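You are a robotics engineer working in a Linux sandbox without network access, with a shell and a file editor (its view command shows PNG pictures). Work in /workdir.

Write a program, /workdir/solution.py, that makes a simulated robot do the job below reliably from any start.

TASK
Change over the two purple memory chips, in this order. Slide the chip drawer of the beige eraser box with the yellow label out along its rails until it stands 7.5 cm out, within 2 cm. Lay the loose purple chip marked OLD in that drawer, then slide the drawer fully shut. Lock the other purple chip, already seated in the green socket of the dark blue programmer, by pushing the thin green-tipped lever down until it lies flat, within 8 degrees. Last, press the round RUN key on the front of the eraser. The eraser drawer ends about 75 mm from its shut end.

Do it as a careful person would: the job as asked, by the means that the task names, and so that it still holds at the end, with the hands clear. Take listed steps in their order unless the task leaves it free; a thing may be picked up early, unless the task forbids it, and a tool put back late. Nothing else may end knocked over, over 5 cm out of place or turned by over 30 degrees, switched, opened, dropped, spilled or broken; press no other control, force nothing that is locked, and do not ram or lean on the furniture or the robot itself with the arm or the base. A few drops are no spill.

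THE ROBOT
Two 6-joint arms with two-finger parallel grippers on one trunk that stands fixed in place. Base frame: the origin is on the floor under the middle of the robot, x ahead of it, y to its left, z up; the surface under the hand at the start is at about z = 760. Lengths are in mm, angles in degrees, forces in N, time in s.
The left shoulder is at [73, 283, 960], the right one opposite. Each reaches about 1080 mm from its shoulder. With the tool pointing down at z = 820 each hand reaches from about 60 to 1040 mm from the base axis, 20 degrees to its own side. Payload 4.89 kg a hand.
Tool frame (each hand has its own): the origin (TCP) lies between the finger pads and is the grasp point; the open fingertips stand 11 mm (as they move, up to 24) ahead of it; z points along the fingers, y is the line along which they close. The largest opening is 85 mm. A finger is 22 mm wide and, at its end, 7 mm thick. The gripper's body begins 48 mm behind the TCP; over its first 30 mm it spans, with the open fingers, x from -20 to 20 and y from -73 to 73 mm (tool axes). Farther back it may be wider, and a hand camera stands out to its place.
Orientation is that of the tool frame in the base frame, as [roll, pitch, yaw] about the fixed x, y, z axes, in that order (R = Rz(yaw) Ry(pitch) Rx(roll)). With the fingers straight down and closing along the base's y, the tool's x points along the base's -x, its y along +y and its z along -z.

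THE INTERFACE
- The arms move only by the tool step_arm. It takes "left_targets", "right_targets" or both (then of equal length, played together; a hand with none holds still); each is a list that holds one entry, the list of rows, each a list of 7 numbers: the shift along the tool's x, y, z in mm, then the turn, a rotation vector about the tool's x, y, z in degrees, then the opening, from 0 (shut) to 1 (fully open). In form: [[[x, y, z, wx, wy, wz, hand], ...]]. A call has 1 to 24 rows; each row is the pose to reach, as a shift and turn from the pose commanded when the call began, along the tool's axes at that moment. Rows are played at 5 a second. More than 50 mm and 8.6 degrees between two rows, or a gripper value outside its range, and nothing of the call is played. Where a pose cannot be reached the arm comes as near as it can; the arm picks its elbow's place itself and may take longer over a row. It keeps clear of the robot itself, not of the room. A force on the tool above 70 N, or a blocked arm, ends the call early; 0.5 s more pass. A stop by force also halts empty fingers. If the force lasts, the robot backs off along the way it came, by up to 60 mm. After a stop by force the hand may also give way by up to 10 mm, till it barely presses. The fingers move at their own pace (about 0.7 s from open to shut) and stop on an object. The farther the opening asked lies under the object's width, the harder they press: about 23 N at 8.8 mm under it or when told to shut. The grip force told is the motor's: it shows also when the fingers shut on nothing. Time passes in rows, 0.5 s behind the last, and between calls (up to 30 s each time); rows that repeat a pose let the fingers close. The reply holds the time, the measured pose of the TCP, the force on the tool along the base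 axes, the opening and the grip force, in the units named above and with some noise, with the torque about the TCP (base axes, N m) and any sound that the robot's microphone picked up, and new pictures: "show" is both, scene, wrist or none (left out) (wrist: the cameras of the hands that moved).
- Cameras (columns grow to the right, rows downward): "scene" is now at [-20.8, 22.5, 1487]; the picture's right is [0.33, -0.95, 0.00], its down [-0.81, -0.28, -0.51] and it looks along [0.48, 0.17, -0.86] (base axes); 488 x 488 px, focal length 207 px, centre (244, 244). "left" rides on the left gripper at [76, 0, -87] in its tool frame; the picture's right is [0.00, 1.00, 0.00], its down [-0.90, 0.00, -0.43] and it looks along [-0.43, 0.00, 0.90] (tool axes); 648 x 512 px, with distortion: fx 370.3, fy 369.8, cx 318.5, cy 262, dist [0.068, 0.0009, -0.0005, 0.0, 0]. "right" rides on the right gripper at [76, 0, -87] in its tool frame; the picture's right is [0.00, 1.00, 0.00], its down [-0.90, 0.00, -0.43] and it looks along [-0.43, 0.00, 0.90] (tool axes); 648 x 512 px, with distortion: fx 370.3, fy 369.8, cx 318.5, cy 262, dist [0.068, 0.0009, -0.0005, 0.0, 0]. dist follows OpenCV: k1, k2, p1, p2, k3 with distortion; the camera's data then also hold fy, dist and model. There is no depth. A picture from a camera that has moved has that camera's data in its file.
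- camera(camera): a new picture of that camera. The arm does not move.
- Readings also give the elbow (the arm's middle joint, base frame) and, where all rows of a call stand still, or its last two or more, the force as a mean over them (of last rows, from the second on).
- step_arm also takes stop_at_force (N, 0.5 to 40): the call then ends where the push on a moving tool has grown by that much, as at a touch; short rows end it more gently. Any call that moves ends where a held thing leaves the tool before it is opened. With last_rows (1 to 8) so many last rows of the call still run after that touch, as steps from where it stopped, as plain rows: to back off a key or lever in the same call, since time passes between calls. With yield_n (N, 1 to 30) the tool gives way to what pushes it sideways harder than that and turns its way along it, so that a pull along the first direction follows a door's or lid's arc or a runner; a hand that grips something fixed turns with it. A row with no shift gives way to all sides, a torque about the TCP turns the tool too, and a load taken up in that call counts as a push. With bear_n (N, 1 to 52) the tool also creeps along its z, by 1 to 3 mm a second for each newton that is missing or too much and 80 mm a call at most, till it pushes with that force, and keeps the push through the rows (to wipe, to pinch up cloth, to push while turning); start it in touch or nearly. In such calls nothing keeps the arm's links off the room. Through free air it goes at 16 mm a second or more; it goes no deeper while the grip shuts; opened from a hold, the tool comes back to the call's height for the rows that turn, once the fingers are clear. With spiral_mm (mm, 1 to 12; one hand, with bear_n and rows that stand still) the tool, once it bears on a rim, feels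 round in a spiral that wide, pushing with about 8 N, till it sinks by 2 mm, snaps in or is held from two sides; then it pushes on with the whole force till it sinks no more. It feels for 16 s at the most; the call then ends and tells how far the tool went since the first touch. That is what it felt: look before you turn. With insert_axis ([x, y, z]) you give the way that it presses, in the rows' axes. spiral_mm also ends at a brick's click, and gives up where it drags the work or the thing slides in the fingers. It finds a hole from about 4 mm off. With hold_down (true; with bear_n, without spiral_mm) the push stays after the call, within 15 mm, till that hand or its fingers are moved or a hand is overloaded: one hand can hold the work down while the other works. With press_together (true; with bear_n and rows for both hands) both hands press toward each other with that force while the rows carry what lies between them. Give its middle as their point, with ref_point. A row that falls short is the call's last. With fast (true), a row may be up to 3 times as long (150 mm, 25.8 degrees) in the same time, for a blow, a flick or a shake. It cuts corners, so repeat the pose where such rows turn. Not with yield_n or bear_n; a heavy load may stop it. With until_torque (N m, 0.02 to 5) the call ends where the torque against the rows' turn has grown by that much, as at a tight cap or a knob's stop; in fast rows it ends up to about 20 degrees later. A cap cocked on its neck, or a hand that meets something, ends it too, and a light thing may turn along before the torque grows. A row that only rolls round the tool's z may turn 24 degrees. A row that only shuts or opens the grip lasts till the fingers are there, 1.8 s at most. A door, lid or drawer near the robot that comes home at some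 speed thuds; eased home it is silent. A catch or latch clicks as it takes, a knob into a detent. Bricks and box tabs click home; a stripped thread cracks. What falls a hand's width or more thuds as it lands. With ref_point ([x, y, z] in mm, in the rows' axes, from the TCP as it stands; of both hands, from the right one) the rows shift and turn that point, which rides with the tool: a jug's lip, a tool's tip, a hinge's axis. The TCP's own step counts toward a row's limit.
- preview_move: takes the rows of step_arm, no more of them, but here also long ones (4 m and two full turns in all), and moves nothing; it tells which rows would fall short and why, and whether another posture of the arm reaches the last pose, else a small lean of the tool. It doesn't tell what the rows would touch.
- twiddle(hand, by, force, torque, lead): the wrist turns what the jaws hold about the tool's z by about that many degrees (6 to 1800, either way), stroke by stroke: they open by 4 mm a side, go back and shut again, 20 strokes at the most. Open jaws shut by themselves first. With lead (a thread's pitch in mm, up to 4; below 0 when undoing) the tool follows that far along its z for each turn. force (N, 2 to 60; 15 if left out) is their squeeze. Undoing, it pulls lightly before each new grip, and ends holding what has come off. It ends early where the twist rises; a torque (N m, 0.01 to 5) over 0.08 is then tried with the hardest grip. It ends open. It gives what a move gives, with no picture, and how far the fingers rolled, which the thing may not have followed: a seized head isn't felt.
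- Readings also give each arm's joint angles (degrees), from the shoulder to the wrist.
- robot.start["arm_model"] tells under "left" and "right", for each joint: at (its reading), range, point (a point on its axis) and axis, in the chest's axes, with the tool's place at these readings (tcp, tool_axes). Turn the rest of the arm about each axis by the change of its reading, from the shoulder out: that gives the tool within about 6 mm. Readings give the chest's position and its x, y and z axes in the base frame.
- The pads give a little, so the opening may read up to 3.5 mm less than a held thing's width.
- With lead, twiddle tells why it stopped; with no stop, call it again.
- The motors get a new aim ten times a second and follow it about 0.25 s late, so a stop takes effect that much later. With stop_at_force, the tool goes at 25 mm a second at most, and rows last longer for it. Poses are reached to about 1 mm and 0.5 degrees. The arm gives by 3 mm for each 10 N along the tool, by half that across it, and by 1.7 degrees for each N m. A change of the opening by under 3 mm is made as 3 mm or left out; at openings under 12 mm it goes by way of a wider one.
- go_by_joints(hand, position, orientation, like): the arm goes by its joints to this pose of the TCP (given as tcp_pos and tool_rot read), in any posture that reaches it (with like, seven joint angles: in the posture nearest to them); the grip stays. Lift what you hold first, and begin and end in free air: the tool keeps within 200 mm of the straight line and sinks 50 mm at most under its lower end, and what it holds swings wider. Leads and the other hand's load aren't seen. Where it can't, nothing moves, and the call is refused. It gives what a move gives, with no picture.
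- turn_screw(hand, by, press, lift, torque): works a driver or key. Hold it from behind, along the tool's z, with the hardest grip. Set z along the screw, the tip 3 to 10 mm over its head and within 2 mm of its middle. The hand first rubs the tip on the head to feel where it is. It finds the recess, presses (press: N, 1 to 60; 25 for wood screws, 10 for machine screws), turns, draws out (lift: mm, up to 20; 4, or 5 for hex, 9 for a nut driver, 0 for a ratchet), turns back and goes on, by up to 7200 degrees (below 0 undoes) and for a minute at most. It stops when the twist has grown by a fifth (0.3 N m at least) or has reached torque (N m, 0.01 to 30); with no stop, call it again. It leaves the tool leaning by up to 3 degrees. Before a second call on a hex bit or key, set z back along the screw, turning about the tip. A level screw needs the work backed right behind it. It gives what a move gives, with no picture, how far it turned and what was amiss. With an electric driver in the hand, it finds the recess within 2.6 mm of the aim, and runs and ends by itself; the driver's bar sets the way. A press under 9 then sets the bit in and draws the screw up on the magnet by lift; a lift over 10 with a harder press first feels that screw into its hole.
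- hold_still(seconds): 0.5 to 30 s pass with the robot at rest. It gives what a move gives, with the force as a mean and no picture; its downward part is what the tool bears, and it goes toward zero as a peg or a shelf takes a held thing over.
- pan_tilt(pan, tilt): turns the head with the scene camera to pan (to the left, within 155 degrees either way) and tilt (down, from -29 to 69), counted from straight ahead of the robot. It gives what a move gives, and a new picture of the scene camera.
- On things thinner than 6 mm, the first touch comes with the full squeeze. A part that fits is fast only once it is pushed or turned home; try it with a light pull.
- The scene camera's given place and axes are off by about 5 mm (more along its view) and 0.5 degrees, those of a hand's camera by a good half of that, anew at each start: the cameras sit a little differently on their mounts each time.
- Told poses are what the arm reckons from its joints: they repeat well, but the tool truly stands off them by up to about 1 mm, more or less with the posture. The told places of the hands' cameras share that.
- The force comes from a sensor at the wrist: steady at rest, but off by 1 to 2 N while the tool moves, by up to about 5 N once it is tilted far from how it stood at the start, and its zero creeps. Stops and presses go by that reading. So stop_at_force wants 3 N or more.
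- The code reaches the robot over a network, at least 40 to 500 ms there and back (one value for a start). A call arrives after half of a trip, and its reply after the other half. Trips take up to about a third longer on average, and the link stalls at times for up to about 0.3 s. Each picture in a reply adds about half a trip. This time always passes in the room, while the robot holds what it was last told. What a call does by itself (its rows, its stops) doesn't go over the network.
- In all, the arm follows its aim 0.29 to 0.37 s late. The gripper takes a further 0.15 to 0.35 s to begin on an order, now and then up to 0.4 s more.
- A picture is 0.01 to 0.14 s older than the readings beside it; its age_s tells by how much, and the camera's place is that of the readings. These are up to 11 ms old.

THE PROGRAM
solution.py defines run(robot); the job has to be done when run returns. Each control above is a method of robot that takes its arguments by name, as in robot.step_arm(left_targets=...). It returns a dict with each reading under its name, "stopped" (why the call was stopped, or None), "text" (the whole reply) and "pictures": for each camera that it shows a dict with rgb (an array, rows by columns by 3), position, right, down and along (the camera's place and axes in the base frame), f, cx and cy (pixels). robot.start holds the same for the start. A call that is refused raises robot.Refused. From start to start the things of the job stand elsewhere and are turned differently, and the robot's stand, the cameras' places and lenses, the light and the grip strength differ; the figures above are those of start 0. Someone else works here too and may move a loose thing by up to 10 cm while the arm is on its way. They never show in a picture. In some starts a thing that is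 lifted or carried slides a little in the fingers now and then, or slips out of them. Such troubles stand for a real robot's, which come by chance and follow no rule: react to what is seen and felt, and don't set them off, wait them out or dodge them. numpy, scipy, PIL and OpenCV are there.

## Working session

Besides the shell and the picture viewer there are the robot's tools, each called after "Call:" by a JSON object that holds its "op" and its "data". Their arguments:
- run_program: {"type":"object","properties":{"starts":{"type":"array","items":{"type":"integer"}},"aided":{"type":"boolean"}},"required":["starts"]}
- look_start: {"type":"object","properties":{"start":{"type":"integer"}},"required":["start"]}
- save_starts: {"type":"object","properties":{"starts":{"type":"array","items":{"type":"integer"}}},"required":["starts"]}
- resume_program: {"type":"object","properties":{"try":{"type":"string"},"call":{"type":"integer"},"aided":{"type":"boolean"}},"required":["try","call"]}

Start 0 reads:
time_s: 0.0
left_tcp_pos: [458.7, 322.1, 1098.7]
left_tool_rot: [-180.0, 0.0, 179.9]
left_wrist_force: [0.0, 0.0, 0.0]
left_ft_torque: [0.0, 0.0, 0.0]
left_width: 85.2
left_grip_force: 0.1
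left_joint angles: [-5.3, -14.0, 0.0, 108.6, 94.6, 90.0, -5.3]
left_elbow: [-42.0, 403.9, 1372.2]
right_tcp_pos: [543.6, -137.0, 1071.7]
right_tool_rot: [-180.0, 0.1, 180.0]
right_wrist_force: [0.0, 0.0, 0.0]
right_ft_torque: [0.0, 0.0, 0.0]
right_width: 85.2
right_grip_force: 0.0
right_joint angles: [16.5, 7.8, 0.0, 92.1, 100.0, 90.0, 16.5]
right_elbow: [113.1, -397.1, 1381.1]
chest position: [-0.0, 0.1, 960.0]
chest axes: [[1.0, -0.0002, 0.0], [0.0002, 1.0, 0.0], [0.0, 0.0, 1.0]]
head pan, tilt: [19.1, 59.6]
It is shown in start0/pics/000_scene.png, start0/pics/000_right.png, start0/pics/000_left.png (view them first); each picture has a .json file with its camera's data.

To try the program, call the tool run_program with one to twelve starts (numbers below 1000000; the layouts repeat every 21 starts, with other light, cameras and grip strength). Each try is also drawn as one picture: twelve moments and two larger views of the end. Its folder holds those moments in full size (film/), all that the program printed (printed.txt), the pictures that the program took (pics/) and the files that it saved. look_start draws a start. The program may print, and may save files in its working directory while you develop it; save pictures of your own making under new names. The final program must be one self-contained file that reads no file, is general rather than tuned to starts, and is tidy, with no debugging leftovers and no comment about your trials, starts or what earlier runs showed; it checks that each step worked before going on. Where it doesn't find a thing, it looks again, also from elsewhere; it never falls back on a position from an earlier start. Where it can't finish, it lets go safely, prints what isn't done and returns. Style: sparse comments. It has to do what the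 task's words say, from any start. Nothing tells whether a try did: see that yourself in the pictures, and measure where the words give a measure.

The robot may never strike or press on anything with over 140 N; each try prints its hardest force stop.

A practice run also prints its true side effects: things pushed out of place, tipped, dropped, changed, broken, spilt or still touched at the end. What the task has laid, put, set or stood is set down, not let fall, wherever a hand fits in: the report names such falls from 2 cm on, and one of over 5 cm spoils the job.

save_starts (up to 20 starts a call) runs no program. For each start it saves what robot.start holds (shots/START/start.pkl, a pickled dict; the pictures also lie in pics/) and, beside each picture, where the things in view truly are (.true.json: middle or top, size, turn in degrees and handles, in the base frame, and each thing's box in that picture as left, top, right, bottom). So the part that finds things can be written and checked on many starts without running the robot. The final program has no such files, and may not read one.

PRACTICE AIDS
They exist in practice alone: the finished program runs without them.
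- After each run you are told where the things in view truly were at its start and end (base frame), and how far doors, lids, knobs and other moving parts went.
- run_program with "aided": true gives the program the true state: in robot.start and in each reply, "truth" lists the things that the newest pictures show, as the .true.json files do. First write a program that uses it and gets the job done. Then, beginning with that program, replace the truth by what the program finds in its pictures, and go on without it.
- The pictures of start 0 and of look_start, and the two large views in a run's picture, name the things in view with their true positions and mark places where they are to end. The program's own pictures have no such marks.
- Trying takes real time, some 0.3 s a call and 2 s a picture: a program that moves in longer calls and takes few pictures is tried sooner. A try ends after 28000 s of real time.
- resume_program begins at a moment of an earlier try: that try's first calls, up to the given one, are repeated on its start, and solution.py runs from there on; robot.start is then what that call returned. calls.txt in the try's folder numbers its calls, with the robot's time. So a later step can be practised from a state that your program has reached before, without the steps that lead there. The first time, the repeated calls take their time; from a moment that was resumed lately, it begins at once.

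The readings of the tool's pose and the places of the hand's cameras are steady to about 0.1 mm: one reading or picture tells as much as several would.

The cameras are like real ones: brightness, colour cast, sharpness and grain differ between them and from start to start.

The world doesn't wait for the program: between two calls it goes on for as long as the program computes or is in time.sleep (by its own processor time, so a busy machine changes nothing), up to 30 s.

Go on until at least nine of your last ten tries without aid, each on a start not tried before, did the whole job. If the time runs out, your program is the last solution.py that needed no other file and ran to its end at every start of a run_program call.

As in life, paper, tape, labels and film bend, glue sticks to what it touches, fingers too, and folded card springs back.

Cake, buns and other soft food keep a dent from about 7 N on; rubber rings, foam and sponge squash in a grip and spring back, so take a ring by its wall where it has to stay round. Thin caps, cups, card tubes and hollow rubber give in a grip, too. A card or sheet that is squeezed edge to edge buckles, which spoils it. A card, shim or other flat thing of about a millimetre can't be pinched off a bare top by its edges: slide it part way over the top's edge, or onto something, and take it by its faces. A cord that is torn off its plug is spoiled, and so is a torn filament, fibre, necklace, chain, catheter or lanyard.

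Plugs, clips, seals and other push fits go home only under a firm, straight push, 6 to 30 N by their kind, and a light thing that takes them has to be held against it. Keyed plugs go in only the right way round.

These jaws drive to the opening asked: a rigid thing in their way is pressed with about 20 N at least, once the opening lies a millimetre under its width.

```bash
cd /workdir; ls -laR . | head -50; cat start0/pics/*.json; nproc; free -g; python3 -c "import cv2, scipy, numpy; print(cv2.__version__, scipy.__version__, numpy.__version__)"; pip list 2>/dev/null
```

```text
.:
total 16
drwxr-xr-x  4 agent agent 4096 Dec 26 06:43 .
drwxr-xr-x 22 root  root  4096 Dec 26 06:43 ..
drwxr-xr-x  2 agent agent 4096 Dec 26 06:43 pics
drwxr-xr-x  3 agent agent 4096 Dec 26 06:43 start0

./pics:
total 8
drwxr-xr-x 2 agent agent 4096 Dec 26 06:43 .
drwxr-xr-x 4 agent agent 4096 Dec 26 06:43 ..

./start0:
total 12
drwxr-xr-x 3 agent agent 4096 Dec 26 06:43 .
drwxr-xr-x 4 agent agent 4096 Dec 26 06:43 ..
drwxr-xr-x 2 agent agent 4096 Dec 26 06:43 pics

./start0/pics:
total 1260
drwxr-xr-x 2 agent agent   4096 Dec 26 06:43 .
drwxr-xr-x 3 agent agent   4096 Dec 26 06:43 ..
-rw-r--r-- 1 agent agent    267 Jan  1  1970 000_left.json
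-rw-r--r-- 1 agent agent 495722 Jan  1  1970 000_left.png
-rw-r--r-- 1 agent agent    267 Jan  1  1970 000_right.json
-rw-r--r-- 1 agent agent 361498 Jan  1  1970 000_right.png
-rw-r--r-- 1 agent agent    194 Jan  1  1970 000_scene.json
-rw-r--r-- 1 agent agent 403191 Jan  1  1970 000_scene.png
{"position": [382.2, 322.4, 1185.5], "right": [0.0002, 1.0, 0.0006], "down": [0.9022, -0.0004, 0.4314], "along": [0.4314, 0.0004, -0.9022], "f": 370.3, "cx": 318.5, "cy": 262.0, "fy": 369.8, "dist": [0.068, 0.0009, -0.0005, 0.0, 0], "model": "radial", "age_s": 0.045}{"position": [467.0, -136.6, 1158.6], "right": [-0.0006, 1.0, 0.0009], "down": [0.9015, 0.0002, 0.4328], "along": [0.4328, 0.001, -0.9015], "f": 370.3, "cx": 318.5, "cy": 262.0, "fy": 369.8, "dist": [0.068, 0.0009, -0.0005, 0.0, 0], "model": "radial", "age_s": 0.036}{"position": [-20.8, 22.5, 1487.0], "right": [0.3264, -0.9452, 0.0], "down": [-0.8149, -0.2814, -0.5067], "along": [0.479, 0.1654, -0.8621], "f": 207.0, "cx": 244.0, "cy": 244.0, "age_s": 0.048}2
               total        used        free      shared  buff/cache   available
Mem:               3           0           3           0           0           3
Swap:              0           0           0
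4.12.0 1.16.1 2.3.5
```

View /workdir/start0/pics/000_scene.png

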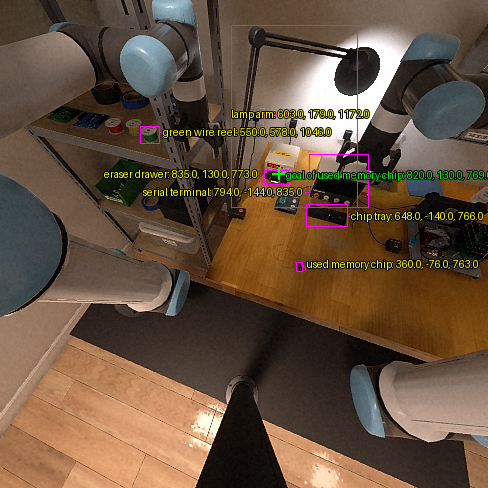

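View /workdir/start0/pics/000_right.png

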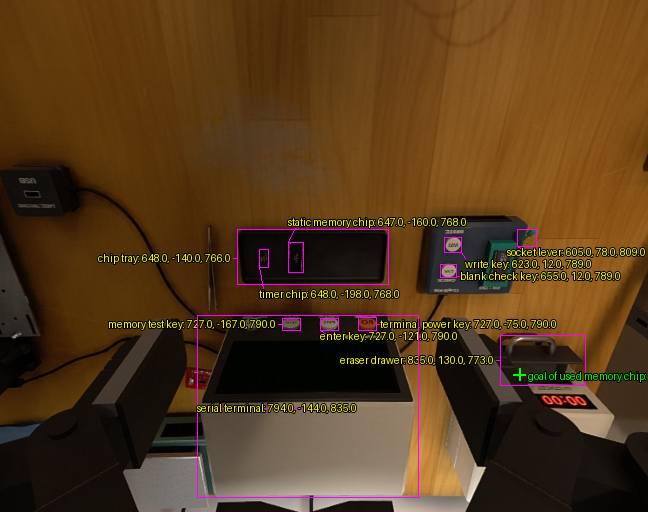

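View /workdir/start0/pics/000_left.png

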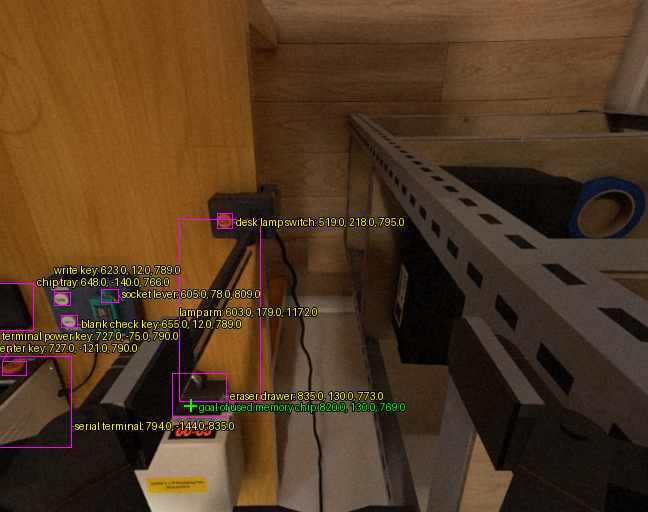

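Call:
{"op": "save_starts", "data": {"starts": [0,1,2,3,4,5,6,7,8,9,10,11,12,13,14,15,16,17,18,19]}}

```text
shots/0: start.pkl, pics/000_scene.true.json, pics/000_right.true.json, pics/000_left.true.json
shots/1: start.pkl, pics/000_scene.true.json, pics/000_right.true.json, pics/000_left.true.json
shots/2: start.pkl, pics/000_scene.true.json, pics/000_right.true.json, pics/000_left.true.json
shots/3: start.pkl, pics/000_scene.true.json, pics/000_right.true.json, pics/000_left.true.json
shots/4: start.pkl, pics/000_scene.true.json, pics/000_right.true.json, pics/000_left.true.json
shots/5: start.pkl, pics/000_scene.true.json, pics/000_right.true.json, pics/000_left.true.json
shots/6: start.pkl, pics/000_scene.true.json, pics/000_right.true.json, pics/000_left.true.json
shots/7: start.pkl, pics/000_scene.true.json, pics/000_right.true.json, pics/000_left.true.json
shots/8: start.pkl, pics/000_scene.true.json, pics/000_right.true.json, pics/000_left.true.json
shots/9: start.pkl, pics/000_scene.true.json, pics/000_right.true.json, pics/000_left.true.json
shots/10: start.pkl, pics/000_scene.true.json, pics/000_right.true.json, pics/000_left.true.json
shots/11: start.pkl, pics/000_scene.true.json, pics/000_right.true.json, pics/000_left.true.json
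shots/12: start.pkl, pics/000_scene.true.json, pics/000_right.true.json, pics/000_left.true.json
shots/13: start.pkl, pics/000_scene.true.json, pics/000_right.true.json, pics/000_left.true.json
shots/14: start.pkl, pics/000_scene.true.json, pics/000_right.true.json, pics/000_left.true.json
shots/15: start.pkl, pics/000_scene.true.json, pics/000_right.true.json, pics/000_left.true.json
shots/16: start.pkl, pics/000_scene.true.json, pics/000_right.true.json, pics/000_left.true.json
shots/17: start.pkl, pics/000_scene.true.json, pics/000_right.true.json, pics/000_left.true.json
shots/18: start.pkl, pics/000_scene.true.json, pics/000_right.true.json, pics/000_left.true.json
shots/19: start.pkl, pics/000_scene.true.json, pics/000_right.true.json, pics/000_left.true.json
```

Call:
{"op": "save_starts", "data": {"starts": [20]}}

```text
shots/20: start.pkl, pics/000_scene.true.json, pics/000_right.true.json, pics/000_left.true.json
```

```bash
cd /workdir; ls shots/0 shots/0/pics; cat shots/0/pics/000_scene.true.json; echo; cat shots/0/pics/000_right.true.json; echo; python3 -c "
import pickle
s=pickle.load(open('shots/0/start.pkl','rb'))
for k,v in s.items():
    if k=='pictures':
        for c,p in v.items(): print(c,{a:(b if a!='rgb' else b.shape) for a,b in p.items()})
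    else: print(k,repr(v))
"
```

```text
shots/0:
pics
start.pkl

shots/0/pics:
000_left.json
000_left.png
000_left.true.json
000_right.json
000_right.png
000_right.true.json
000_scene.json
000_scene.png
000_scene.true.json
{"time_s": 0.0, "things": [{"name": "eraser drawer", "centre": [835.0, 130.0, 773.0], "handles": [[752.0, 130.0, 784.0]], "moves": "slides", "axis": [-1.0, 0.0, 0.0], "now": 30.0, "shut_open": [0.0, 85.0], "box": [264, 170, 288, 184]}, {"name": "used memory chip", "centre": [360.0, -76.0, 763.0], "size": [16.0, 36.0, 7.0], "yaw": -66.0, "tilt": 0, "foot_top_z": [760.0, 767.0], "box": [296, 262, 302, 271]}, {"name": "eraser tray", "top": [820.0, 130.0, 769.0], "size": [92.0, 68.0], "yaw": -90.0}, {"name": "socket lever", "centre": [605.0, 78.0, 809.0], "handles": [[602.0, 78.0, 811.0]], "moves": "turns", "axis": [0.0, -1.0, 0.0], "pivot": [623.0, 78.0, 794.0], "now": 50.0, "shut_open": [0.0, 88.0]}, {"name": "lamp arm", "centre": [603.0, 179.0, 1172.0], "handles": [[714.0, 87.0, 1290.0]], "moves": "turns", "axis": [0.0, 0.0, 1.0], "pivot": [519.0, 250.0, 820.0], "now": 50.0, "shut_open": [0.0, 50.0], "box": [231, 25, 357, 207]}, {"name": "green wire reel", "centre": [550.0, 578.0, 1046.0], "size": [56.0, 56.0, 30.0], "yaw": -90.0, "tilt": 0, "foot_top_z": [1031.0, 1061.0], "box": [140, 126, 159, 143]}, {"name": "static memory chip", "centre": [647.0, -160.0, 768.0], "size": [16.0, 36.0, 7.0], "yaw": -94.0, "tilt": 0, "foot_top_z": [764.0, 771.0]}, {"name": "chip tray", "centre": [648.0, -140.0, 766.0], "size": [170.0, 66.0, 12.0], "yaw": -90.0, "tilt": 0, "foot_top_z": [760.0, 772.0], "box": [306, 204, 347, 226]}, {"name": "timer chip", "centre": [648.0, -198.0, 768.0], "size": [8.0, 21.0, 7.0], "yaw": -85.0, "tilt": 0, "foot_top_z": [764.0, 771.0]},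 {"name": "desk lamp switch", "centre": [519.0, 218.0, 795.0], "handles": [[519.0, 218.0, 798.0]], "moves": "slides", "axis": [0.0, 0.0, -1.0], "now": -0.0, "shut_open": [0.0, 2.0]}, {"name": "write key", "centre": [623.0, 12.0, 789.0], "handles": [[623.0, 12.0, 791.0]], "moves": "slides", "axis": [0.0, 0.0, -1.0], "now": -0.0, "shut_open": [0.0, 2.0]}, {"name": "enter key", "centre": [727.0, -121.0, 790.0], "handles": [[724.0, -121.0, 790.0]], "moves": "slides", "axis": [1.0, 0.0, 0.0], "now": -0.0, "shut_open": [0.0, 2.0]}, {"name": "memory test key", "centre": [727.0, -167.0, 790.0], "handles": [[724.0, -167.0, 790.0]], "moves": "slides", "axis": [1.0, 0.0, 0.0], "now": -0.0, "shut_open": [0.0, 2.0]}, {"name": "blank check key", "centre": [655.0, 12.0, 789.0], "handles": [[655.0, 12.0, 791.0]], "moves": "slides", "axis": [0.0, 0.0, -1.0], "now": -0.0, "shut_open": [0.0, 2.0]}, {"name": "terminal power key", "centre": [727.0, -75.0, 790.0], "handles": [[724.0, -75.0, 790.0]], "moves": "slides", "axis": [1.0, 0.0, 0.0], "now": -0.0, "shut_open": [0.0, 2.0]}, {"name": "serial terminal", "centre": [794.0, -144.0, 835.0], "size": [200.0, 132.0, 150.0], "yaw": -90.0, "tilt": 0, "foot_top_z": [760.0, 910.0], "box": [309, 154, 368, 207]}]}
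{"time_s": 0.0, "things": [{"name": "eraser drawer", "centre": [835.0, 130.0, 773.0], "handles": [[752.0, 130.0, 784.0]], "moves": "slides", "axis": [-1.0, 0.0, 0.0], "now": 30.0, "shut_open": [0.0, 85.0], "box": [500, 335, 585, 385]}, {"name": "used memory chip", "centre": [360.0, -76.0, 763.0], "size": [16.0, 36.0, 7.0], "yaw": -66.0, "tilt": 0, "foot_top_z": [760.0, 767.0]}, {"name": "eraser tray", "top": [820.0, 130.0, 769.0], "size": [92.0, 68.0], "yaw": -90.0}, {"name": "socket lever", "centre": [605.0, 78.0, 809.0], "handles": [[602.0, 78.0, 811.0]], "moves": "turns", "axis": [0.0, -1.0, 0.0], "pivot": [623.0, 78.0, 794.0], "now": 50.0, "shut_open": [0.0, 88.0], "box": [517, 229, 536, 246]}, {"name": "lamp arm", "centre": [603.0, 179.0, 1172.0], "handles": [[714.0, 87.0, 1290.0]], "moves": "turns", "axis": [0.0, 0.0, 1.0], "pivot": [519.0, 250.0, 820.0], "now": 50.0, "shut_open": [0.0, 50.0]}, {"name": "green wire reel", "centre": [550.0, 578.0, 1046.0], "size": [56.0, 56.0, 30.0], "yaw": -90.0, "tilt": 0, "foot_top_z": [1031.0, 1061.0]}, {"name": "static memory chip", "centre": [647.0, -160.0, 768.0], "size": [16.0, 36.0, 7.0], "yaw": -94.0, "tilt": 0, "foot_top_z": [764.0, 771.0], "box": [288, 242, 303, 272]}, {"name": "chip tray", "centre": [648.0, -140.0, 766.0], "size": [170.0, 66.0, 12.0], "yaw": -90.0, "tilt": 0, "foot_top_z": [760.0, 772.0], "box": [237, 229, 388, 284]}, {"name": "timer chip", "centre": [648.0, -198.0, 768.0], "size": [8.0, 21.0, 7.0], "yaw": -85.0, "tilt": 0, "foot_top_z": [764.0, 771.0], "box": [259, 249, 268, 267]}, {"name": "desk lamp switch", "centre": [519.0, 218.0, 795.0], "handles": [[519.0, 218.0, 798.0]], "moves": "slides", "axis": [0.0, 0.0, -1.0], "now": -0.0, "shut_open": [0.0, 2.0]}, {"name": "write key", "centre": [623.0, 12.0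, 789.0], "handles": [[623.0, 12.0, 791.0]], "moves": "slides", "axis": [0.0, 0.0, -1.0], "now": -0.0, "shut_open": [0.0, 2.0], "box": [444, 237, 461, 252]}, {"name": "enter key", "centre": [727.0, -121.0, 790.0], "handles": [[724.0, -121.0, 790.0]], "moves": "slides", "axis": [1.0, 0.0, 0.0], "now": -0.0, "shut_open": [0.0, 2.0], "box": [320, 318, 338, 330]}, {"name": "memory test key", "centre": [727.0, -167.0, 790.0], "handles": [[724.0, -167.0, 790.0]], "moves": "slides", "axis": [1.0, 0.0, 0.0], "now": -0.0, "shut_open": [0.0, 2.0], "box": [282, 318, 300, 330]}, {"name": "blank check key", "centre": [655.0, 12.0, 789.0], "handles": [[655.0, 12.0, 791.0]], "moves": "slides", "axis": [0.0, 0.0, -1.0], "now": -0.0, "shut_open": [0.0, 2.0], "box": [440, 264, 456, 277]}, {"name": "terminal power key", "centre": [727.0, -75.0, 790.0], "handles": [[724.0, -75.0, 790.0]], "moves": "slides", "axis": [1.0, 0.0, 0.0], "now": -0.0, "shut_open": [0.0, 2.0], "box": [358, 317, 376, 330]}, {"name": "serial terminal", "centre": [794.0, -144.0, 835.0], "size": [200.0, 132.0, 150.0], "yaw": -90.0, "tilt": 0, "foot_top_z": [760.0, 910.0], "box": [197, 315, 418, 497]}]}
stopped None
text 'time_s: 0.0\nleft_tcp_pos: [458.7, 322.1, 1098.7]\nleft_tool_rot: [-180.0, 0.0, 179.9]\nleft_wrist_force: [0.0, 0.0, 0.0]\nleft_ft_torque: [0.0, 0.0, 0.0]\nleft_width: 85.2\nleft_grip_force: 0.1\nleft_joint angles: [-5.3, -14.0, 0.0, 108.6, 94.6, 90.0, -5.3]\nleft_elbow: [-42.0, 403.9, 1372.2]\nright_tcp_pos: [543.6, -137.0, 1071.7]\nright_tool_rot: [-180.0, 0.1, 180.0]\nright_wrist_force: [0.0, 0.0, 0.0]\nright_ft_torque: [0.0, 0.0, 0.0]\nright_width: 85.2\nright_grip_force: 0.0\nright_joint angles: [16.5, 7.8, 0.0, 92.1, 100.0, 90.0, 16.5]\nright_elbow: [113.1, -397.1, 1381.1]\nchest position: [-0.0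, 0.1, 960.0]\nchest axes: [[1.0, -0.0002, 0.0], [0.0002, 1.0, 0.0], [0.0, 0.0, 1.0]]\nhead pan, tilt: [19.1, 59.6]'
time_s 0.0
left_tcp_pos [458.7, 322.1, 1098.7]
left_tool_rot [-180.0, 0.0, 179.9]
left_wrist_force [0.0, 0.0, 0.0]
left_ft_torque [0.0, 0.0, 0.0]
left_width 85.2
left_grip_force 0.1
left_joint angles [-5.3, -14.0, 0.0, 108.6, 94.6, 90.0, -5.3]
left_elbow [-42.0, 403.9, 1372.2]
right_tcp_pos [543.6, -137.0, 1071.7]
right_tool_rot [-180.0, 0.1, 180.0]
right_wrist_force [0.0, 0.0, 0.0]
right_ft_torque [0.0, 0.0, 0.0]
right_width 85.2
right_grip_force 0.0
right_joint angles [16.5, 7.8, 0.0, 92.1, 100.0, 90.0, 16.5]
right_elbow [113.1, -397.1, 1381.1]
chest position [-0.0, 0.1, 960.0]
chest axes [[1.0, -0.0002, 0.0], [0.0002, 1.0, 0.0], [0.0, 0.0, 1.0]]
head pan, tilt [19.1, 59.6]
scene {'position': array([ -20.8,   22.5, 1487. ]), 'right': array([ 0.3264, -0.9452,  0.    ]), 'down': array([-0.8149, -0.2814, -0.5067]), 'along': array([ 0.479 ,  0.1654, -0.8621]), 'f': 207.0, 'cx': 244.0, 'cy': 244.0, 'age_s': 0.048, 'rgb': (488, 488, 3)}
right {'position': array([ 467. , -136.6, 1158.6]), 'right': array([-6.e-04,  1.e+00,  9.e-04]), 'down': array([9.015e-01, 2.000e-04, 4.328e-01]), 'along': array([ 0.4328,  0.001 , -0.9015]), 'f': 370.3, 'cx': 318.5, 'cy': 262.0, 'fy': 369.8, 'dist': array([ 0.068 ,  0.0009, -0.0005,  0.    ,  0.    ]), 'model': 'radial', 'age_s': 0.036, 'rgb': (512, 648, 3)}
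left {'position': array([ 382.2,  322.4, 1185.5]), 'right': array([2.e-04, 1.e+00, 6.e-04]), 'down': array([ 9.022e-01, -4.000e-04,  4.314e-01]), 'along': array([ 4.314e-01,  4.000e-04, -9.022e-01]), 'f': 370.3, 'cx': 318.5, 'cy': 262.0, 'fy': 369.8, 'dist': array([ 0.068 ,  0.0009, -0.0005,  0.    ,  0.    ]), 'model': 'radial', 'age_s': 0.045, 'rgb': (512, 648, 3)}
arm_model {'left': {'at': [-5.25, -13.99, 0.0, 108.61, 94.62, 89.99, -5.31], 'range': [[-170.0, 170.0], [-95.0, 112.0], [0.0, 0.0], [2.0, 164.0], [-66.0, 273.0], [-170.0, 170.0], [-175.0, 175.0]], 'point': [[60.0, 420.0, 0.0], [72.6, 282.6, 0.0], [72.6, 282.6, 0.0], [-41.7, 403.6, 412.4], [347.4, 439.4, 380.8], [359.0, 312.9, 380.8], [458.6, 322.1, 280.8]], 'axis': [[0.0, 0.0, -1.0], [-0.0915, 0.9958, 0.0], [0.0, 0.0, 0.0], [-0.0915, 0.9958, 0.0], [0.0915, -0.9958, 0.0], [0.9958, 0.0915, -0.0001], [0.0001, 0.0001, 1.0]], 'slides': [False, False, False, False, False, False, False], 'tcp': [458.6, 322.0, 138.8], 'tool_axes': [[-1.0, 0.001, 0.0001], [0.001, 1.0, -0.0001], [-0.0001, -0.0001, -1.0]]}, 'right': {'at': [16.52, 7.79, 0.0, 92.12, 100.01, 90.0, 16.53], 'range': [[-170.0, 170.0], [-95.0, 112.0], [0.0, 0.0], [2.0, 164.0], [-66.0, 273.0], [-170.0, 170.0], [-175.0, 175.0]], 'point': [[60.0, -420.0, 0.0], [20.8, -287.7, 0.0], [20.8, -287.7, 0.0], [113.2, -396.9, 421.1], [483.4, -287.1, 353.7], [447.3, -165.4, 353.7], [543.4, -136.9, 253.8]], 'axis': [[0.0, 0.0, 1.0], [-0.2843, 0.9587, 0.0], [0.0, 0.0, 0.0], [-0.2843, 0.9587, 0.0], [0.2843, -0.9587, 0.0], [-0.9587, -0.2843, -0.0018], [0.0017, 0.0005, -1.0]], 'slides': [False, False, False, False, False, False, False], 'tcp': [543.6, -136.8, 111.8], 'tool_axes': [[-1.0, 0.0001, -0.0017], [0.0001, 1.0, 0.0005], [0.0017, 0.0005, -1.0]]}}
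```

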